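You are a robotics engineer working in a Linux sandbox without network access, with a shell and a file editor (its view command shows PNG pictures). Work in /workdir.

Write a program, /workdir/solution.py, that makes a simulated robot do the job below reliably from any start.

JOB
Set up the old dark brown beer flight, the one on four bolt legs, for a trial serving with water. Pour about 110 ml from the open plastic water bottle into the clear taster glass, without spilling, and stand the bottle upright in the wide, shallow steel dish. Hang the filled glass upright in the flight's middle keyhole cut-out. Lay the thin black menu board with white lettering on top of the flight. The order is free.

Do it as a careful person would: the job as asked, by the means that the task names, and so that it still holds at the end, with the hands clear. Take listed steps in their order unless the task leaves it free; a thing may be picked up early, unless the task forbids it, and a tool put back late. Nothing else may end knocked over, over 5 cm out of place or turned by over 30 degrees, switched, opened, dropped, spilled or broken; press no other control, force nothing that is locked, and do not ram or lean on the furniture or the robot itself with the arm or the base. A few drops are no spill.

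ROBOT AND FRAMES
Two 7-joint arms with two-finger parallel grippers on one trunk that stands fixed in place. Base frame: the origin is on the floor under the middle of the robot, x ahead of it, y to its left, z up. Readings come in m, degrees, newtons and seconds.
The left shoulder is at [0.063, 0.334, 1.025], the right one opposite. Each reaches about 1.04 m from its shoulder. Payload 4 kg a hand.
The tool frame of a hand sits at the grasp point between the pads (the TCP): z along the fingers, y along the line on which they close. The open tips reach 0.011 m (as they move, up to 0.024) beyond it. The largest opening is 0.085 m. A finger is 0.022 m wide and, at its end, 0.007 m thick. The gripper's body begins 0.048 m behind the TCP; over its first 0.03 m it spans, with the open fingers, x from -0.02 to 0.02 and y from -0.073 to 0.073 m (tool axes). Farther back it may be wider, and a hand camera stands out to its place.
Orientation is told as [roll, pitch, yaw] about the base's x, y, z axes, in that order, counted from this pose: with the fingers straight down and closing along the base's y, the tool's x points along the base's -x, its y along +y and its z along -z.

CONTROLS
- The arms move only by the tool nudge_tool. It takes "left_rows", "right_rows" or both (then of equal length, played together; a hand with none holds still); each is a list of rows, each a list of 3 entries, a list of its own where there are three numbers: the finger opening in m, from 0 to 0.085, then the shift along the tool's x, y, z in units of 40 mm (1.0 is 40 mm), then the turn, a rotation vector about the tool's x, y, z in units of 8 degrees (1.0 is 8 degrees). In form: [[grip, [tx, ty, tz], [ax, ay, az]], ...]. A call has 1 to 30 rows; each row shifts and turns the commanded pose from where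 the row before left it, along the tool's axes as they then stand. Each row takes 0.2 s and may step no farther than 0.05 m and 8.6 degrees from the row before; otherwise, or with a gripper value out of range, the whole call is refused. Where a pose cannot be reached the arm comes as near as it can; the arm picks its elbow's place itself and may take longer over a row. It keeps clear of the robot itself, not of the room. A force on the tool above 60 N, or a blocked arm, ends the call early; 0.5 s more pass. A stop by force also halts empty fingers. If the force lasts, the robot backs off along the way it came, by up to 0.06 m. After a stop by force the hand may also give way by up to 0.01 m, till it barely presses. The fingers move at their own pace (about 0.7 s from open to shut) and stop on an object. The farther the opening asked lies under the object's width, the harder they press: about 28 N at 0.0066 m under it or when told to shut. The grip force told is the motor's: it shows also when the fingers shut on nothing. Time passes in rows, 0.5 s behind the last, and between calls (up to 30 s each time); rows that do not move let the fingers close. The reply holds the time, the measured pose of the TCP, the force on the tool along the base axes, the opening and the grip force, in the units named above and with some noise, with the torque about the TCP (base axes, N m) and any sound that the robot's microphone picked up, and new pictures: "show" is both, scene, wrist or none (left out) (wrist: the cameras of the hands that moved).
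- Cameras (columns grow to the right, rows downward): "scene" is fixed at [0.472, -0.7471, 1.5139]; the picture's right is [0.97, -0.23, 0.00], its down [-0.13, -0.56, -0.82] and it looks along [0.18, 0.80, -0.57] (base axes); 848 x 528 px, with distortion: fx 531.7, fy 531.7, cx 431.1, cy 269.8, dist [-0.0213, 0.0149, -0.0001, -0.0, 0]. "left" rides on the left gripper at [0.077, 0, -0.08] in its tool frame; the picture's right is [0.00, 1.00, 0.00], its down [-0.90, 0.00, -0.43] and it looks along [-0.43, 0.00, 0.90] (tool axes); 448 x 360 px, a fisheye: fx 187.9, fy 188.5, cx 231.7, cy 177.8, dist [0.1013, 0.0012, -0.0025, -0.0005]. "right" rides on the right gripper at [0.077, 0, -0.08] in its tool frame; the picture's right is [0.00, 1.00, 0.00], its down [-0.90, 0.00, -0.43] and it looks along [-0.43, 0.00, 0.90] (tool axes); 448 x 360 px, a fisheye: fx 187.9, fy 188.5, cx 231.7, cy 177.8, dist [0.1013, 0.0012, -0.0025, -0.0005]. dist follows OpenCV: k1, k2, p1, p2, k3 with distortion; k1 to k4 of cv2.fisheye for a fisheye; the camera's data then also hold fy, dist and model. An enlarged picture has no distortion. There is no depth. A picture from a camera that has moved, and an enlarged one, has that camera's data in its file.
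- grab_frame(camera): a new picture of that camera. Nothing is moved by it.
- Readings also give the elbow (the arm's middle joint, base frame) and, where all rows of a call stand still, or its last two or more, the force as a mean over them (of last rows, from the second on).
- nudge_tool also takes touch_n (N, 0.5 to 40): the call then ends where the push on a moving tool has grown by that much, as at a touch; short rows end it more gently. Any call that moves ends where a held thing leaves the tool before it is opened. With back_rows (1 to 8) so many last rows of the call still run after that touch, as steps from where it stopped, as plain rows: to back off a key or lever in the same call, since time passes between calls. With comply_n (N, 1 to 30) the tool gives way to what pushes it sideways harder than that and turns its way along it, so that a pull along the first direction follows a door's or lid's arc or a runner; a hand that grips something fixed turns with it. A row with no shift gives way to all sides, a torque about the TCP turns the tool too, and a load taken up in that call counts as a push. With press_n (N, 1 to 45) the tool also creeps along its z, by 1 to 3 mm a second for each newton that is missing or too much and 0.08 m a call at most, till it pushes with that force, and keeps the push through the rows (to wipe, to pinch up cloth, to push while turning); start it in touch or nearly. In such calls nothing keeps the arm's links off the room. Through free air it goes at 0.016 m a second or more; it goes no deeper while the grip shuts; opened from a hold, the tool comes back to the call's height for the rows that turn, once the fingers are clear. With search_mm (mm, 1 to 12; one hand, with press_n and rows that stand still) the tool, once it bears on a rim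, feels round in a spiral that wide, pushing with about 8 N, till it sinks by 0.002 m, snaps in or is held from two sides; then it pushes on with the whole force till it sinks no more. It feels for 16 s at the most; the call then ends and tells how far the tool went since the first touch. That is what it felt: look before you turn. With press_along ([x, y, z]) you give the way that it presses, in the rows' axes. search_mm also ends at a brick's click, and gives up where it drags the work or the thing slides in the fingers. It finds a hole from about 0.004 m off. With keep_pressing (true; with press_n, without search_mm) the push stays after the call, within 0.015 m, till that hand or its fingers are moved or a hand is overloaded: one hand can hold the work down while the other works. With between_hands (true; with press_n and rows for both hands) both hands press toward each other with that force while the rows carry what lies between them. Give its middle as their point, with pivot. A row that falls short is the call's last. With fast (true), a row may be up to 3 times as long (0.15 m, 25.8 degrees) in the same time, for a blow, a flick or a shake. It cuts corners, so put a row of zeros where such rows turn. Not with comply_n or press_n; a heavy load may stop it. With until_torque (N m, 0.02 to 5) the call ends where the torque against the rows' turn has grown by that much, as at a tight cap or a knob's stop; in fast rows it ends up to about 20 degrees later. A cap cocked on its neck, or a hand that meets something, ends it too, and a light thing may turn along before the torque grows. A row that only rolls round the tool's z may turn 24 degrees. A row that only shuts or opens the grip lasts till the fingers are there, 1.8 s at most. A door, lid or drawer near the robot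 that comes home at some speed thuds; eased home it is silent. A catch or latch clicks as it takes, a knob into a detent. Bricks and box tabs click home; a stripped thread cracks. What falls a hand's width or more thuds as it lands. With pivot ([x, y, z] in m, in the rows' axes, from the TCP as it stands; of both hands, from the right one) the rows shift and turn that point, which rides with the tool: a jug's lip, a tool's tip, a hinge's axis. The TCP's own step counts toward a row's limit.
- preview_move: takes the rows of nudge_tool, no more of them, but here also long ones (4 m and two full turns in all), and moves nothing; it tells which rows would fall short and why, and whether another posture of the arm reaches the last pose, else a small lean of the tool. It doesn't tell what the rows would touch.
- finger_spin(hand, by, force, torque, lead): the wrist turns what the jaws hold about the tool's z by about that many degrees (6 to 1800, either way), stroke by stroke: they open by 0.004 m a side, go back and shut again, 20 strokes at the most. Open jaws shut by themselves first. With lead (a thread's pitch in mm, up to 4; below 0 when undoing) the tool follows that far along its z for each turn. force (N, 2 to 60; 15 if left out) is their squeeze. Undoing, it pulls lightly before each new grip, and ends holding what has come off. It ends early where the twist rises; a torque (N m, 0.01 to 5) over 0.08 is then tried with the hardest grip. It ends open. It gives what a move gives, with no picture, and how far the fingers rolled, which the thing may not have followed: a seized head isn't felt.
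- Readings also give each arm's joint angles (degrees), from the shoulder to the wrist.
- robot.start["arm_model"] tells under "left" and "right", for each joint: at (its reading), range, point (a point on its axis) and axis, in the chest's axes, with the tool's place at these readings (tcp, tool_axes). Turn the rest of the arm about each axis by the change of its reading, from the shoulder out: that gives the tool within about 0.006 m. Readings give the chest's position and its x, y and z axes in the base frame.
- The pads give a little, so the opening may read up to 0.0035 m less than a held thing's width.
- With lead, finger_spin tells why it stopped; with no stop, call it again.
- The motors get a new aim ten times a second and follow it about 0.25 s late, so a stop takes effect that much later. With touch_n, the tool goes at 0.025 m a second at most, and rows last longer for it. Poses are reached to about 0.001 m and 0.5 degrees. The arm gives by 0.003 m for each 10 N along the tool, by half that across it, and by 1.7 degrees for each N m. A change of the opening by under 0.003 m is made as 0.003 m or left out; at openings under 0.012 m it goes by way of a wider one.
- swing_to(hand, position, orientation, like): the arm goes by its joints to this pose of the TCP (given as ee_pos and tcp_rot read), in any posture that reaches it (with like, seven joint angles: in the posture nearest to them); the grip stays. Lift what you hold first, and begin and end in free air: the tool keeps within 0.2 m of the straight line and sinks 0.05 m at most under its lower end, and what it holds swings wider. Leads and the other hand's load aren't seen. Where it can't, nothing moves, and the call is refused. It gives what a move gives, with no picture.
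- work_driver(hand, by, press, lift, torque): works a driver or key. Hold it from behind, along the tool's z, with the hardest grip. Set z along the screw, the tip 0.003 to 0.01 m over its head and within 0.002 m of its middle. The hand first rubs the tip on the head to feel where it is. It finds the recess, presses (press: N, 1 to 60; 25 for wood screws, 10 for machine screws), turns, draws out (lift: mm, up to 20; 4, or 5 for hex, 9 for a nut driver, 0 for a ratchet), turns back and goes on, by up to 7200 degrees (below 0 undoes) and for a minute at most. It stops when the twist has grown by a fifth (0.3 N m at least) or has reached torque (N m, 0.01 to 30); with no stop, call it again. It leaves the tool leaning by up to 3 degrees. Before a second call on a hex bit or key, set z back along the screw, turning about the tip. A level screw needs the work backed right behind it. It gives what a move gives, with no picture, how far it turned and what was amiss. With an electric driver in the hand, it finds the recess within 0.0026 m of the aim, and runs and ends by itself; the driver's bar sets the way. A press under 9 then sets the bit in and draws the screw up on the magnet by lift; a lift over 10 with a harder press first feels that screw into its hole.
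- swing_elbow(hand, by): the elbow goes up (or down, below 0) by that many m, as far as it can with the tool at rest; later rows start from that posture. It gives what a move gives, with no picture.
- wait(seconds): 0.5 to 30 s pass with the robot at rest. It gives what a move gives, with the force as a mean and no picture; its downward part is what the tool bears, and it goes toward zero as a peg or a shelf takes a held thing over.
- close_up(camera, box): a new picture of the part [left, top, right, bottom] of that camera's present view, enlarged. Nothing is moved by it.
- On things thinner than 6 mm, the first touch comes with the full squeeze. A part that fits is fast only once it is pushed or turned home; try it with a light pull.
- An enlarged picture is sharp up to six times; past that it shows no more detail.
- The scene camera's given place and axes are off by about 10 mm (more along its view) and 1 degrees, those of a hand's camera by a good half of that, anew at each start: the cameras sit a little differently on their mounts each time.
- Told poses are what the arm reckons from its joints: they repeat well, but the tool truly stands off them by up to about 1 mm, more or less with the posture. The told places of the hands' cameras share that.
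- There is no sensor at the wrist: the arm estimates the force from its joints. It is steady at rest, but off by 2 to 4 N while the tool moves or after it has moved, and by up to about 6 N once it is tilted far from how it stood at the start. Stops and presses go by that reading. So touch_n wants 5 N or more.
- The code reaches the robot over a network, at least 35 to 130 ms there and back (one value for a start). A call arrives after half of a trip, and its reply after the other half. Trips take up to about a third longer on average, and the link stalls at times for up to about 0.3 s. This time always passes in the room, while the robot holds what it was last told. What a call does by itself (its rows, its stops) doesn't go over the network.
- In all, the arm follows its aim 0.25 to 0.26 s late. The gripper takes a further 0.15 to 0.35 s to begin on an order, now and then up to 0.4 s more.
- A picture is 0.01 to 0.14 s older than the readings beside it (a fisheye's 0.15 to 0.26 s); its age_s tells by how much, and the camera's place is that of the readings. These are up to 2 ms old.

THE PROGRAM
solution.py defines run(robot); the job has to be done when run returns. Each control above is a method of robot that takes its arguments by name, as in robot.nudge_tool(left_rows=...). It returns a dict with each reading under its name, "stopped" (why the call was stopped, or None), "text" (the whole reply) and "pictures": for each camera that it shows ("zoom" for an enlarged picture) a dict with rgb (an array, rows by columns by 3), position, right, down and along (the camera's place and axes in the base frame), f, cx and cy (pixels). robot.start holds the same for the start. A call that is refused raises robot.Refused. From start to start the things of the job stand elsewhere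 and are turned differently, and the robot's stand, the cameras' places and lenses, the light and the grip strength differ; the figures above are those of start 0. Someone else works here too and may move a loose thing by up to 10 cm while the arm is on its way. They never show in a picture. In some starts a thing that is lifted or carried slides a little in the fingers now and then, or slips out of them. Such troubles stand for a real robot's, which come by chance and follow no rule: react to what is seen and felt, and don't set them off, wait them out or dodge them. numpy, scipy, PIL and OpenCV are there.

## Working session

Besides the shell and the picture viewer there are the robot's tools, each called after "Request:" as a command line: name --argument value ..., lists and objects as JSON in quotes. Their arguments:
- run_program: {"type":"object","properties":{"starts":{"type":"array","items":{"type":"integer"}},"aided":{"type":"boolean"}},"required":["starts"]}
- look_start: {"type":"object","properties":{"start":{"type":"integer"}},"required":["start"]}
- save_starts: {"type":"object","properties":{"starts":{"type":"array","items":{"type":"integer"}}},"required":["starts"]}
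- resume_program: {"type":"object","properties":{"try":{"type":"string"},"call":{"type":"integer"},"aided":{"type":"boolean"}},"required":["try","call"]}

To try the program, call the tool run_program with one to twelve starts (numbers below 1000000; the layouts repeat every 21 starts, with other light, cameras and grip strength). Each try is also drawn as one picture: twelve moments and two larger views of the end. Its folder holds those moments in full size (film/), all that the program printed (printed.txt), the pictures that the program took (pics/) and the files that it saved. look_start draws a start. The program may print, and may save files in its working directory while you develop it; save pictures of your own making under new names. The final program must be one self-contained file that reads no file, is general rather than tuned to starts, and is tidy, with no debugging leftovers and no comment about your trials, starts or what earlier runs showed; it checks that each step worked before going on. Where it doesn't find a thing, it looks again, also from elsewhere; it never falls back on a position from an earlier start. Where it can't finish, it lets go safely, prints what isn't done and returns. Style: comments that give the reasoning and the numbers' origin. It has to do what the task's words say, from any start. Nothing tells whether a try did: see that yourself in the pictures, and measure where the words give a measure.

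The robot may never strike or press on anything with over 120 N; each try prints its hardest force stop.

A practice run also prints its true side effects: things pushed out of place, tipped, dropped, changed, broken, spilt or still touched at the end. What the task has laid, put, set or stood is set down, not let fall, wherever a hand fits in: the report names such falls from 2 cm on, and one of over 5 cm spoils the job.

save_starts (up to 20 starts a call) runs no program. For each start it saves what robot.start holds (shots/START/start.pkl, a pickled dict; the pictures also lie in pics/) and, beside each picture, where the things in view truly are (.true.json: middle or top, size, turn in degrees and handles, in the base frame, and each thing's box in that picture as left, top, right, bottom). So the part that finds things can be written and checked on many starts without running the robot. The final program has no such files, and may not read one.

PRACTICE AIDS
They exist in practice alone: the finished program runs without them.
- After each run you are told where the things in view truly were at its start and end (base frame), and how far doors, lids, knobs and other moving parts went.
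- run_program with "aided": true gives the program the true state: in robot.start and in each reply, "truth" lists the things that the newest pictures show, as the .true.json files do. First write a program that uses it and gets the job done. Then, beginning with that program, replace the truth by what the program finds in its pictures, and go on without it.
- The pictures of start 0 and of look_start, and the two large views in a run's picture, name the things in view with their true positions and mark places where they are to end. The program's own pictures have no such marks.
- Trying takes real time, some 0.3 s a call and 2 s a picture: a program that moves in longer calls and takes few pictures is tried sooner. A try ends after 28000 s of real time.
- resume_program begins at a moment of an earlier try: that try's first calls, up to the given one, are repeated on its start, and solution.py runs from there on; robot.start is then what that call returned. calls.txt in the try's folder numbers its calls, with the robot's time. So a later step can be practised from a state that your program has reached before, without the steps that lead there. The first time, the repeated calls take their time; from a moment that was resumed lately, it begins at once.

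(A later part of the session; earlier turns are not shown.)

```bash
cd /workdir; ls; ls dev runs; cat dev/lib0.py; cat dev/kin.py
```

```text
dev
mont.py
pics
runs
shots
show_truth.py
solution.py
start0
dev:
__pycache__
cal0.py
kin.py
lib0.py
m.py
t1.py
t2.py
t3.py
t4.py
t5.py

runs:
003_start0
004_start0
005_start0
006_start0
007_start0
008_start1
008_start10
008_start12
008_start15
008_start16
008_start18
008_start25
008_start6
008_start8
008_start9
import numpy as np, pickle, cv2
from scipy.spatial.transform import Rotation as Rot, Slerp
R0=np.diag([-1.,1,-1])
def rpy2R(r): return Rot.from_euler('xyz',r,degrees=True).as_matrix()@R0
def R2rpy(R): return Rot.from_matrix(R@R0).as_euler('xyz',degrees=True)
def rot(ax,deg): return Rot.from_rotvec(np.radians(deg)*np.asarray(ax,float)/np.linalg.norm(ax)).as_matrix()
def toolR(az,down,roll=0):
    "fingers point at azimuth az, 'down' degrees under level; camera on top"
    a,d=np.radians([az,down]); z=np.array([np.cos(a)*np.cos(d),np.sin(a)*np.cos(d),-np.sin(d)])
    y=np.array([np.sin(a),-np.cos(a),0]); x=np.cross(y,z)
    return np.c_[x,y,z]@rot([0,0,1],roll)
class Bot:
    def __init__(s,robot):
        s.r=robot; s.last=robot.start; s.grip={h:(0.085 if s.last[h+'_grip_width']>0.08 else s.last[h+'_grip_width']-0.007) for h in('left','right')}; s.n=0; s.log=[]
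    def pose(s,h): return np.array(s.last[h+'_ee_pos']),rpy2R(s.last[h+'_tcp_rot'])
    def rows(s,h,path):
        p,R=s.pose(h); out=[]
        for q,Q in path:
            out.append([s.grip[h],list(R.T@(q-p)/0.04),list(np.degrees(Rot.from_matrix(R.T@Q).as_rotvec())/8)]); p,R=q,Q
        return out
    def line(s,h,q,Q=None,v=0.04,w=7,n=None):
        p,R=s.pose(h); q=np.asarray(q,float); Q=R if Q is None else Q
        rv=Rot.from_matrix(R.T@Q).as_rotvec()
        if n is None: n=max(1,int(np.ceil(max(np.linalg.norm(q-p)/v,np.degrees(np.linalg.norm(rv))/w))))
        return [(p+(q-p)*t,R@Rot.from_rotvec(rv*t).as_matrix()) for t in np.arange(1,n+1)/n]
    def run(s,h,path,**k):
        while path:
            s.last=s.r.nudge_tool(**{h+'_rows':s.rows(h,path[:30])},**k); path=path[30:]
            if s.last['stopped']: print('STOP',s.last['stopped']); break
        return s.last
    def move(s,h,q,Q=None,v=0.04,w=7,**k):
        r=s.run(h,s.line(h,q,Q,v,w),**k); p,R=s.pose(h)
        print(h,'at',p,'err',np.round(p-q,4),'' if Q is None else round(np.degrees(Rot.from_matrix(R.T@Q).magnitude()),2),r[h+'_joint angles'],'F',r[h+'_contact_force'],'w',r[h+'_grip_width'],r[h+'_grasp_force'],'t',r['t']); return r
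    def swing(s,h,q,Q,like=None):
        k={} if like is None else dict(like=list(like))
        s.last=r=s.r.swing_to(hand=h,position=[float(x) for x in q],orientation=[float(x) for x in R2rpy(Q)],**k)
        print(h,'swung',r[h+'_ee_pos'],r[h+'_joint angles'],r['stopped'],'t',r['t']); return r
    def setgrip(s,h,g,n=1):
        s.grip[h]=g; s.last=r=s.r.nudge_tool(**{h+'_rows':[[g,[0,0,0],[0,0,0]]]*n}); print(h,'grip',g,r[h+'_grip_width'],r[h+'_grasp_force'],r[h+'_contact_force'],r['stopped']); return r
    def save(s,name,r,cam):
        p=dict(r['pictures'][cam]); p['state']={k:v for k,v in s.last.items() if k not in('pictures','arm_model')}; p['truth']=r.get('truth')
        pickle.dump(p,open(name+'.pkl','wb')); cv2.imwrite(name+'.png',p['rgb'][:,:,::-1]); return p
    def grab(s,cam,name): return s.save(name,s.r.grab_frame(camera=cam),cam)
    def zoom(s,cam,box,name): return s.save(name,s.r.close_up(camera=cam,box=[int(b) for b in box]),'zoom')
def project(pic,P):
    d=np.asarray(P,float)-pic['position']; x,y,z=d@pic['right'],d@pic['down'],d@pic['along']
    k=pic.get('dist'); fy=pic.get('fy',pic['f'])
    if pic.get('model')=='fisheye':
        r=np.hypot(x,y)+1e-12; t=np.arctan2(r,z); t2=t*t; s=t*(1+t2*(k[0]+t2*(k[1]+t2*(k[2]+t2*k[3]))))/r; a,b=x*s,y*s
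    else:
        a,b=x/z,y/z
        if k is not None:
            r2=a*a+b*b; s=1+r2*(k[0]+r2*k[1]); a,b=a*s,b*s
    return np.stack([pic['cx']+pic['f']*a,pic['cy']+fy*b],-1)
def nominal_cam(p,R):
    a=np.radians(25.5); return dict(position=p+R@[0.077,0,-0.08],right=R@[0,1.,0],down=R@[-np.cos(a),0,-np.sin(a)],along=R@[-np.sin(a),0,np.cos(a)],f=187.9,fy=188.5,cx=231.7,cy=177.8,dist=[0.1013,0.0012,-0.0025,-0.0005],model='fisheye')
def zoom_on(b,cam,P,rad,name):
    pic=nominal_cam(*b.pose(cam)) if cam!='scene' else b.scene
    P=np.asarray(P,float); pts=P+rad*np.r_[np.eye(3),-np.eye(3)]
    uv=project(pic,pts); c=project(pic,P); h=np.abs(uv-c).max()
    W,H=(848,528) if cam=='scene' else (448,360)
    return b.zoom(cam,np.clip([c[0]-h,c[1]-h,c[0]+h,c[1]+h],0,[W,H,W,H]),name)
def truth(r):
    return {t['name']:np.array(t.get('centre',t.get('top'))) for t in r['truth']}
LIKE=[13,1,-12,81,8,80,-25]
import numpy as np,pickle
from lib0 import *
class Arm:
    def __init__(s,st,h):
        m=st['arm_model'][h]; s.at=np.array(m['at']); s.rng=np.array(m['range']); c=np.array(st['chest position'])
        s.pt=np.array(m['point'])+c; s.ax=np.array(m['axis']); s.ax/=np.linalg.norm(s.ax,axis=1)[:,None]; s.tcp=np.array(m['tcp'])+c; s.R=np.array(m['tool_axes']).T
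    def fk(s,q):
        R=np.eye(3);t=np.zeros(3);P=[];A=[]
        Ms=Rot.from_rotvec(s.ax*np.radians(q-s.at)[:,None]).as_matrix()
        for i in range(7):
            P.append(R@s.pt[i]+t);A.append(R@s.ax[i]); M=Ms[i]; t=t+R@(s.pt[i]-M@s.pt[i]); R=R@M
        return R@s.tcp+t,R@s.R,np.array(P),np.array(A)
    def ik(s,p,Q,q,it=60,pref=None):
        q=np.array(q,float)
        for _ in range(it):
            t,R,P,A=s.fk(q); e=np.r_[p-t,0.3*Rot.from_matrix(Q@R.T).as_rotvec()]
            J=np.r_[np.cross(A,t-P).T,0.3*A.T]; Ji=J.T@np.linalg.inv(J@J.T+1e-4*np.eye(6))
            d=np.degrees(Ji@e)
            if pref is not None and _<it-10: d+=(np.eye(7)-Ji@J)@(0.1*(pref-q))
            d*=min(1,15/max(1e-9,np.abs(d).max())); q=np.clip(q+d,s.rng[:,0]+2,s.rng[:,1]-2)
        return q,np.linalg.norm(e),P[3]
if __name__=='__main__':
    st=pickle.load(open('../shots/0/start.pkl','rb')); np.set_printoptions(precision=3,suppress=True)
    L,Rr=Arm(st,'left'),Arm(st,'right')
    print(L.fk(np.zeros(7))[:3]); print(Rr.fk(np.zeros(7))[:2])
    nl=np.array([0,10,0,90,0,50,0.])
    def t(a,p,R,name):
        q,e,el=a.ik(np.array(p),R,nl,pref=nl); print(name,p,np.round(q),round(e,4),el)
    for a,y in((L,.2),(Rr,-.2)):
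        t(a,[.45,y,1.2],toolR(0,70),'look')
    for p in([.68,-.07,.99],[.87,-.14,.99],[.76,-.02,.99]):
        for az in (0,15): t(Rr,p,toolR(az,25),f'bottle{az}')
    for p in([.45,-.28,.99],[.45,-.03,.99],[.62,-.29,.99],[.53,-.19,.99]):
        for az in (0,30,60): t(Rr,p,toolR(az,25),f'dish{az}')
    for p in([.42,-.11,.94],[.43,.14,.94],[.457,.17,.94],[.65,-.12,.94],[.63,.115,.94]):
        for az in (0,-30,-60): t(L,p,toolR(az,25),f'glass{az}')
    for p in([.7,.1,.99],[.8,.1,.99],[.75,.2,.99]):
        for az in (0,-20): t(L,p,toolR(az,25),f'key{az}')
```

```bash
cd /workdir; cat dev/cal0.py; cat dev/t3.py; cat dev/t4.py; cat solution.py; cat dev/m.py
```

```text
import numpy as np,pickle,cv2,glob,sys,itertools
from lib0 import *
from scipy.optimize import least_squares
np.set_printoptions(precision=4,suppress=True,linewidth=150)
def feats(p):
    g=cv2.cvtColor(p['rgb'],cv2.COLOR_RGB2GRAY); g=cv2.createCLAHE(2.0,(4,4)).apply(g)
    k,d=cv2.SIFT_create(contrastThreshold=0.015,enable_precise_upscale=True).detectAndCompute(g,None)
    d=np.sqrt(d/d.sum(1,keepdims=True))
    uv=np.array([x.pt for x in k]); r=np.c_[(uv[:,0]-p['cx'])/p['f'],(uv[:,1]-p['cy'])/p['f'],np.ones(len(uv))]
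    return r/np.linalg.norm(r,axis=1)[:,None],d
def axes(p):
    u,_,v=np.linalg.svd(np.c_[p['right'],p['down'],p['along']]); return u@v
def calib(pics,hands):
    F=[feats(p) for p in pics]; I=[];J=[];A=[];B=[]
    for i,j in itertools.combinations(range(len(pics)),2):
        m=[a for a,b in cv2.BFMatcher().knnMatch(F[i][1],F[j][1],2) if a.distance<0.8*b.distance]
        for a in m: I.append(i);J.append(j);A.append(F[i][0][a.queryIdx]);B.append(F[j][0][a.trainIdx])
    I,J,A,B=map(np.array,(I,J,A,B)); hands=np.array(hands)
    Rs=np.array([axes(p) for p in pics]); Ps=np.array([p['position'] for p in pics])
    def res(x,full=False):
        x=x.reshape(-1,6)[hands]; R=Rs@Rot.from_rotvec(x[:,3:]).as_matrix(); P=Ps+np.einsum('nij,nj->ni',Rs,x[:,:3])
        a=np.einsum('nij,nj->ni',R[I],A); b=np.einsum('nij,nj->ni',R[J],B); t=P[J]-P[I]
        n=np.cross(a,b); e=(n*t).sum(1)/np.sqrt((np.cross(t,a)**2).sum(1)+(np.cross(t,b)**2).sum(1))
        if not full: return e
        nn=(n*n).sum(1); s=(np.cross(t,b)*n).sum(1)/nn; u=(np.cross(t,a)*n).sum(1)/nn
        return e,P[I]+a*s[:,None],np.minimum(s,u),np.sqrt(nn)
    nh=hands.max()+1; x=np.zeros(6*nh); sig=np.tile([.005]*3+[.009]*3,nh)
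    for thr in(0.04,0.01,0.004):
        e,X,d,par=res(x,True); ok=(abs(e)<thr)&(d>0.15)&(d<1.5)&(par>0.1)&(X[:,2]>0.8)
        r=least_squares(lambda x:np.r_[res(x)[ok]/(thr/4),x/sig],x,loss='cauchy',x_scale=sig); x=r.x
    e,X,d,par=res(x,True)
    z=X[ok&(par>0.25),2]; z=z[abs(z-.86)<.02]
    print('n',len(e),ok.sum(),'rms',np.std(e[ok]),'bench',np.median(z),len(z))
    sd=np.sqrt(np.diag(np.linalg.inv(r.jac.T@r.jac)))
    print(x.reshape(-1,6)*([1000]*3+[57.3]*3),'\nsd',sd.reshape(-1,6)*([1000]*3+[57.3]*3))
    return x.reshape(-1,6)
def fix(p,x):
    p=dict(p); R=axes(p); p['position']=p['position']+R@x[:3]; R=R@Rot.from_rotvec(x[3:]).as_matrix(); p['right'],p['down'],p['along']=R.T; return p
if __name__=='__main__':
    D=sys.argv[1]; L=[pickle.load(open(f,'rb')) for f in sorted(glob.glob(D+'/sv_left*.pkl'))]; R=[pickle.load(open(f,'rb')) for f in sorted(glob.glob(D+'/sv_right*.pkl'))]
    print(L[0]['f'],L[0]['cx'],L[0]['cy'])
    calib(L,[0]*len(L)); calib(R,[0]*len(R)); x=calib(L+R,[0]*len(L)+[1]*len(R)); np.save(D+'/cal.npy',x)
from cal0 import *
x=np.load('../runs/005_start0/cal.npy')
def L(n,h): return fix(pickle.load(open('../runs/006_start0/'+n+'.pkl','rb')),x[h])
def rect(p,O,U,V,ur,vr,res):
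    u=np.arange(*ur,res); v=np.arange(*vr,res)[::-1]; P=O+u[None,:,None]*U+v[:,None,None]*V
    m=project(p,P).astype(np.float32); im=cv2.remap(p['rgb'][:,:,::-1],m[...,0],m[...,1],cv2.INTER_CUBIC)
    for k in np.arange(np.ceil(ur[0]*100),ur[1]*100):
        c=int(round((k/100-ur[0])/res)); cv2.line(im,(c,0),(c,10),(0,0,255)); cv2.putText(im,'%d'%k,(c-6,22),0,.35,(0,0,255))
        for j in np.arange(np.ceil(vr[0]*100),vr[1]*100): im[len(v)-1-int(round((j/100-vr[0])/res)),c]=(0,255,255)
    for k in np.arange(np.ceil(vr[0]*100),vr[1]*100):
        c=len(v)-1-int(round((k/100-vr[0])/res)); cv2.line(im,(0,c),(10,c),(0,0,255)); cv2.putText(im,'%d'%k,(12,c+4),0,.35,(0,0,255))
    return im
if __name__=='__main__':
    cv2.imwrite('../pics/a.png',rect(L('c_flight',0),np.array([.783,.1,.969]),np.array([0,-1,0]),np.array([1,0,0]),(-.165,.165),(-.095,.095),.00025))
    def over(p,C,prof,s=2):
        im=cv2.resize(p['rgb'][:,:,::-1],None,fx=s,fy=s,interpolation=cv2.INTER_CUBIC); a=np.linspace(0,2*np.pi,48,endpoint=False)
        for z,r in prof:
            for q in project(p,C+np.c_[r*np.cos(a),r*np.sin(a),z+0*a]): cv2.circle(im,tuple(np.round((q+.5)*s*16-8).astype(int)),12,(0,0,255),-1,cv2.LINE_AA,4)
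        return im
    G=np.array([.644,.044,.86]); B=np.array([.812,-.17,.86])
    gp=[(0,.021),(0.008,.0195),(.105,.0333),(.105,.0313)]
    bp=[(0,.028),(.05,.032),(.095,.032),(.125,.032),(.15,.027),(.17,.019),(.183,.0135),(.19,.016),(.196,.016),(.213,.0125)]
    cv2.imwrite('../pics/b.png',np.hstack([over(L('c_glass',0),G,gp),over(L('c_bottlet',1),B,bp)]))
from cal0 import *
from scipy.ndimage import map_coordinates,gaussian_filter
x=np.load('../runs/005_start0/cal.npy')
def L(n,h=0): return fix(pickle.load(open('../runs/007_start0/'+n+'.pkl','rb')),x[h])
G=np.array([.644,.044,.86])
rin=lambda z:0.0195+(0.0305-0.0195)*(z-0.0095)/0.0955
vol=lambda z:1e6*np.pi/3*(z-.0095)*(rin(z)**2+rin(z)*.0195+.0195**2)
def unwrap(p,zs,an):
    d=p['position']-G; a=np.arctan2(d[1],d[0])+an
    P=G+np.stack([rin(zs)[:,None]*np.cos(a),rin(zs)[:,None]*np.sin(a),zs[:,None]+0*a],-1)
    m=project(p,P).astype(np.float32); return cv2.remap(np.log(p['rgb'].astype(np.float32)+8),m[...,0],m[...,1],cv2.INTER_LINEAR)
zs=np.arange(0.004,0.104,0.0004); an=np.radians(np.arange(-90,270,2.))
e=L('p76b'); E=unwrap(e,zs,an); ims=[]
for th in range(78,89):
  for s in 'ab':
    p=L(f'p{th}{s}'); U=unwrap(p,zs,an); D=U-E
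    g=gaussian_filter(D.mean(2),(1.5,1),order=(1,0))
    near=-np.median(g[:,15:76],1); far=np.median(g[:,105:166],1)
    i,j,k=near.argmax(),far.argmax(),(near+far).argmax()
    print(th,s,'near %.4f (%.3f) far %.4f (%.3f) both %.4f vol %.1f'%(zs[i],near[i],zs[j],far[j],zs[k],vol(zs[k])))
    if s=='b' and th in(78,79,80,82,83,84,85,86): ims.append(np.vstack([np.clip(np.exp(U)-8,0,255)[::-1,:,::-1],np.clip(128+400*D,0,255)[::-1,:,::-1]]).astype(np.uint8))
cv2.imwrite('../pics/a.png',np.hstack(ims))
import sys,os,time
sys.path.insert(0,'/workdir/dev')
from lib0 import *
def run(robot):
    b=Bot(robot); H=(('left',1),('right',-1))
    pickle.dump(robot.start,open('start.pkl','wb'))
    def w(t=0.5): b.last=robot.wait(seconds=t)
    box=[100,20,364,240]
    for h,s in H: b.zoom(h,[100,80,364,300],f'sv_{h}s')
    for h,s in H: b.swing(h,[0.45,0.22*s,1.22],toolR(20*s,72),[10,0,0,80,10,85,-45])
    for i,(p,az,dn) in enumerate([([0.45,0.22,1.22],20,72),([0.65,0.13,1.2],-10,70),([0.53,0.14,1.2],-50,48),([0.47,0.14,1.19],-5,48)]):
        if i:
            paths={h:b.line(h,np.array(p)*[1,s,1],toolR(az*s,dn),n=10) for h,s in H}
            b.last=robot.nudge_tool(**{h+'_rows':b.rows(h,paths[h]) for h,s in H})
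        w(); print(b.last['left_joint angles'],b.last['right_joint angles'],b.last['left_ee_pos'],b.last['right_ee_pos'])
        for h,s in H: b.zoom(h,box,f'sv_{h}{i}')
    for h,s in H: b.zoom(h,[120,150,340,330],'fing_'+h)
    for k in range(10):
        b.last=robot.nudge_tool(right_rows=[[0.085,[0.005,0,0],[0,0,0.2/8]]]); p,R=b.pose('right')
        if k==0: p0,Q0=p,R
        print(k,np.round(Q0.T@(p-p0),4),np.round(np.degrees(Rot.from_matrix(Q0.T@R).as_rotvec()),2))
import sys,cv2,numpy as np
# usage: m.py out cols height files...
out,cols,H=sys.argv[1],int(sys.argv[2]),int(sys.argv[3])
ims=[]
for f in sys.argv[4:]:
    im=cv2.imread(f)
    if im is None: print('missing',f); continue
    s=H/im.shape[0]; im=cv2.resize(im,(int(round(im.shape[1]*s)),H),interpolation=cv2.INTER_CUBIC if s>1 else cv2.INTER_AREA)
    cv2.putText(im,'/'.join(f.split('/')[-2:])[:-4][-28:],(4,14),0,0.45,(0,0,255),1); ims.append(im)
rows=[np.hstack(ims[i:i+cols]) for i in range(0,len(ims),cols)]
W=max(r.shape[1] for r in rows)
cv2.imwrite(out,np.vstack([np.pad(r,((0,0),(0,W-r.shape[1]),(0,0))) for r in rows]))
```

```bash
cd /workdir; R=runs/008_start6; python3 dev/m.py pics/a.png 5 380 $R/sv_lefts.png $R/sv_left0.png $R/sv_left1.png $R/sv_left2.png $R/sv_left3.png $R/sv_rights.png $R/sv_right0.png $R/sv_right1.png $R/sv_right2.png $R/sv_right3.png; cat shots/6/pics/*left*.true.json | head -80; ls shots/6 shots/6/pics; ls $R
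```

```text
{"time_s": 0.0, "things": [{"name": "water bottle", "centre": [0.753, -0.111, 0.966], "size": [0.064, 0.064, 0.213], "yaw": -113.0, "tilt": 0, "foot_top_z": [0.86, 1.073], "box": [145, 278, 154, 289]}, {"name": "taster glass", "centre": [0.649, 0.038, 0.913], "size": [0.067, 0.065, 0.105], "yaw": -99.0, "tilt": 0, "foot_top_z": [0.86, 0.965], "box": [169, 225, 199, 266]}, {"name": "steel parts dish", "centre": [0.494, -0.06, 0.881], "size": [0.15, 0.146, 0.042], "yaw": -45.0, "tilt": 0, "foot_top_z": [0.86, 0.902], "box": [116, 165, 172, 219]}, {"name": "old beer flight second keyhole", "top": [0.752, 0.15, 0.906], "size": [0.054, 0.054], "yaw": -90.0}, {"name": "menu board", "centre": [0.55, 0.23, 0.881], "size": [0.2, 0.05, 0.002], "yaw": -90.0, "tilt": 0, "foot_top_z": [0.88, 0.882], "box": [219, 199, 294, 216]}, {"name": "old beer flight", "centre": [0.783, 0.15, 0.959], "size": [0.302, 0.162, 0.02], "yaw": -90.0, "tilt": 0, "foot_top_z": [0.949, 0.969], "box": [173, 265, 282, 299]}, {"name": "cherry offcut", "centre": [0.55, 0.23, 0.87], "size": [0.2, 0.04, 0.02], "yaw": -90.0, "tilt": 0, "foot_top_z": [0.86, 0.88], "box": [219, 197, 293, 200]}, {"name": "lid", "centre": [0.5, -0.38, 0.866], "size": [0.032, 0.032, 0.013], "yaw": -90.0, "tilt": 0, "foot_top_z": [0.86, 0.873], "box": [57, 182, 67, 193]}, {"name": "work light button", "centre": [0.66, 0.468, 1.153], "handles": [[0.658, 0.468, 1.153]], "moves": "slides", "axis": [1.0, 0.08, 0.0], "now": -0.0, "shut_open": [0.0, 0.002]}]}shots/6:
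pics
start.pkl

shots/6/pics:
000_left.json
000_left.png
000_left.true.json
000_right.json
000_right.png
000_right.true.json
000_scene.json
000_scene.png
000_scene.true.json
calls.txt
film
film.png
fing_left.pkl
fing_left.png
fing_right.pkl
fing_right.png
pics
printed.txt
solution.py
start.pkl
sv_left0.pkl
sv_left0.png
sv_left1.pkl
sv_left1.png
sv_left2.pkl
sv_left2.png
sv_left3.pkl
sv_left3.png
sv_lefts.pkl
sv_lefts.png
sv_right0.pkl
sv_right0.png
sv_right1.pkl
sv_right1.png
sv_right2.pkl
sv_right2.png
sv_right3.pkl
sv_right3.png
sv_rights.pkl
sv_rights.png
```

View /workdir/pics/a.png

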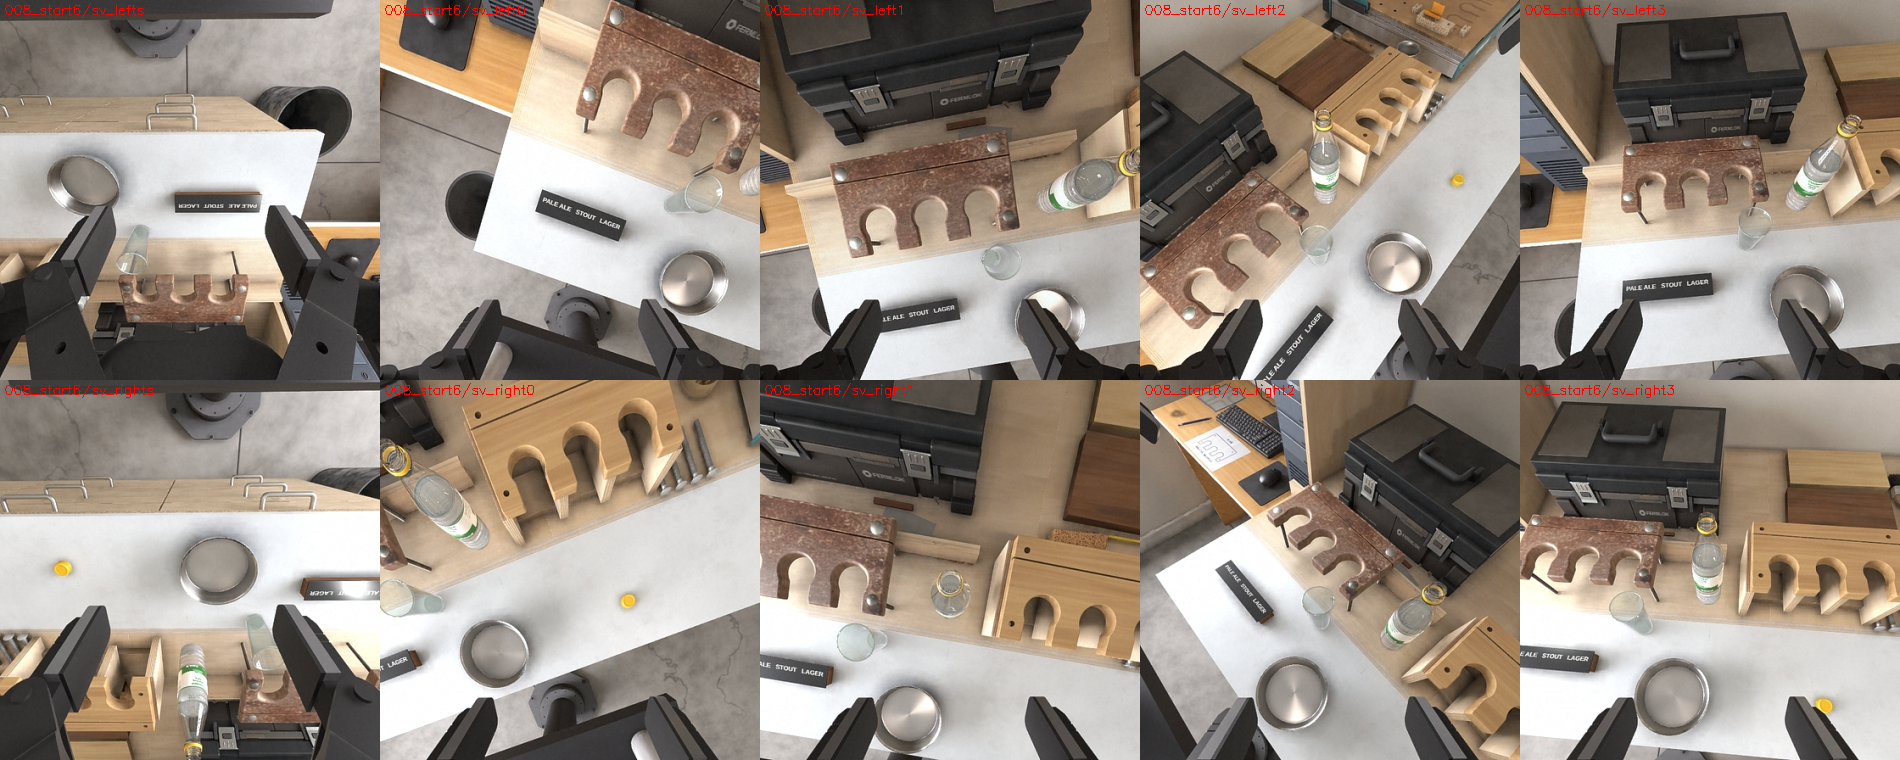

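View /workdir/start0/pics/000_scene.png

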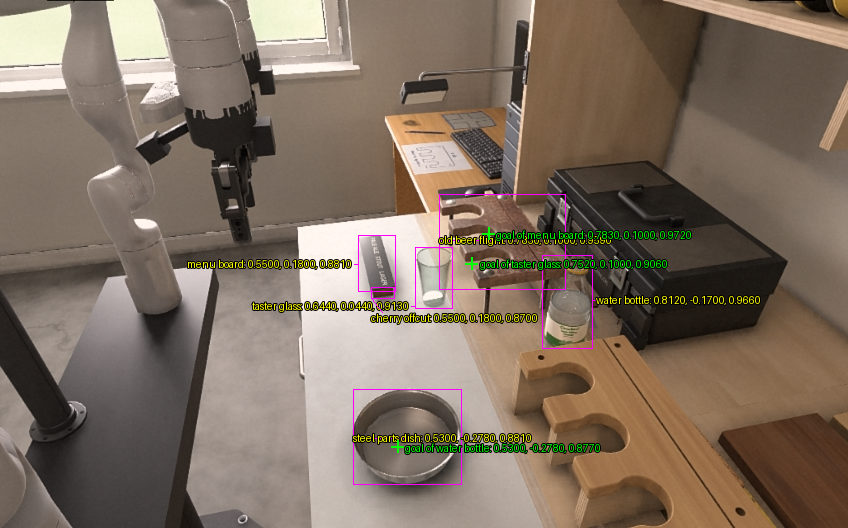

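```bash
cd /workdir; R=runs/006_start0; ls $R/*.png runs/007_start0/*.png | tr '\n' ' '; python3 dev/m.py pics/a.png 4 448 $R/c_glass.png $R/c_bottle.png $R/r_pre.png $R/r_grip.png $R/c_flight.png runs/007_start0/p80b.png runs/007_start0/p84b.png runs/007_start0/r_pour.png; cat runs/008_start6/calls.txt | cut -c1-150 | head -8; grep -v '^[0-9\[]' runs/008_start6/printed.txt | tail -5 | cut -c1-200
```

```text
runs/006_start0/c_bottle.png runs/006_start0/c_bottlet.png runs/006_start0/c_flight.png runs/006_start0/c_full.png runs/006_start0/c_glass.png runs/006_start0/c_glassb.png runs/006_start0/c_glasst.png runs/006_start0/c_grips.png runs/006_start0/c_grips2.png runs/006_start0/c_key.png runs/006_start0/film.png runs/006_start0/fing_left.png runs/006_start0/fing_right.png runs/006_start0/p58a.png runs/006_start0/p58b.png runs/006_start0/p60a.png runs/006_start0/p60b.png runs/006_start0/p62a.png runs/006_start0/p62b.png runs/006_start0/p64a.png runs/006_start0/p64b.png runs/006_start0/p66a.png runs/006_start0/p66b.png runs/006_start0/p68a.png runs/006_start0/p68b.png runs/006_start0/p70a.png runs/006_start0/p70b.png runs/006_start0/p72a.png runs/006_start0/p72b.png runs/006_start0/p74a.png runs/006_start0/p74b.png runs/006_start0/p76a.png runs/006_start0/p76b.png runs/006_start0/p78a.png runs/006_start0/p78b.png runs/006_start0/r_grip.png runs/006_start0/r_pour.png runs/006_start0/r_pre.png runs/006_start0/s_pour.png runs/007_start0/c_full.png runs/007_start0/film.png runs/007_start0/p74a.png runs/007_start0/p74b.png runs/007_start0/p75a.png runs/007_start0/p75b.png runs/007_start0/p76a.png runs/007_start0/p76b.png runs/007_start0/p77a.png runs/007_start0/p77b.png runs/007_start0/p78a.png runs/007_start0/p78b.png runs/007_start0/p79a.png runs/007_start0/p79b.png runs/007_start0/p80a.png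 runs/007_start0/p80b.png runs/007_start0/p81a.png runs/007_start0/p81b.png runs/007_start0/p82a.png runs/007_start0/p82b.png runs/007_start0/p83a.png runs/007_start0/p83b.png runs/007_start0/p84a.png runs/007_start0/p84b.png runs/007_start0/p85a.png runs/007_start0/p85b.png runs/007_start0/p86a.png runs/007_start0/p86b.png runs/007_start0/p87a.png runs/007_start0/p87b.png runs/007_start0/p88a.png runs/007_start0/p88b.png runs/007_start0/r_after.png runs/007_start0/r_pour.png runs/007_start0/s_pour.png 1 0.1 s close_up
2 0.3 s close_up
3 10.8 s swing_to
4 21.0 s swing_to
5 22.1 s wait
6 22.3 s close_up
7 22.4 s close_up
8 25.1 s nudge_tool
left swung [0.45, 0.22, 1.22] [25.9, 3.5, 0.7, 73.7, 12.6, 89.9, -43.6] None t 10.8
right swung [0.45, -0.2201, 1.2197] [24.6, 3.6, -0.8, 73.7, 12.9, 90.0, -44.0] None t 21.0
```

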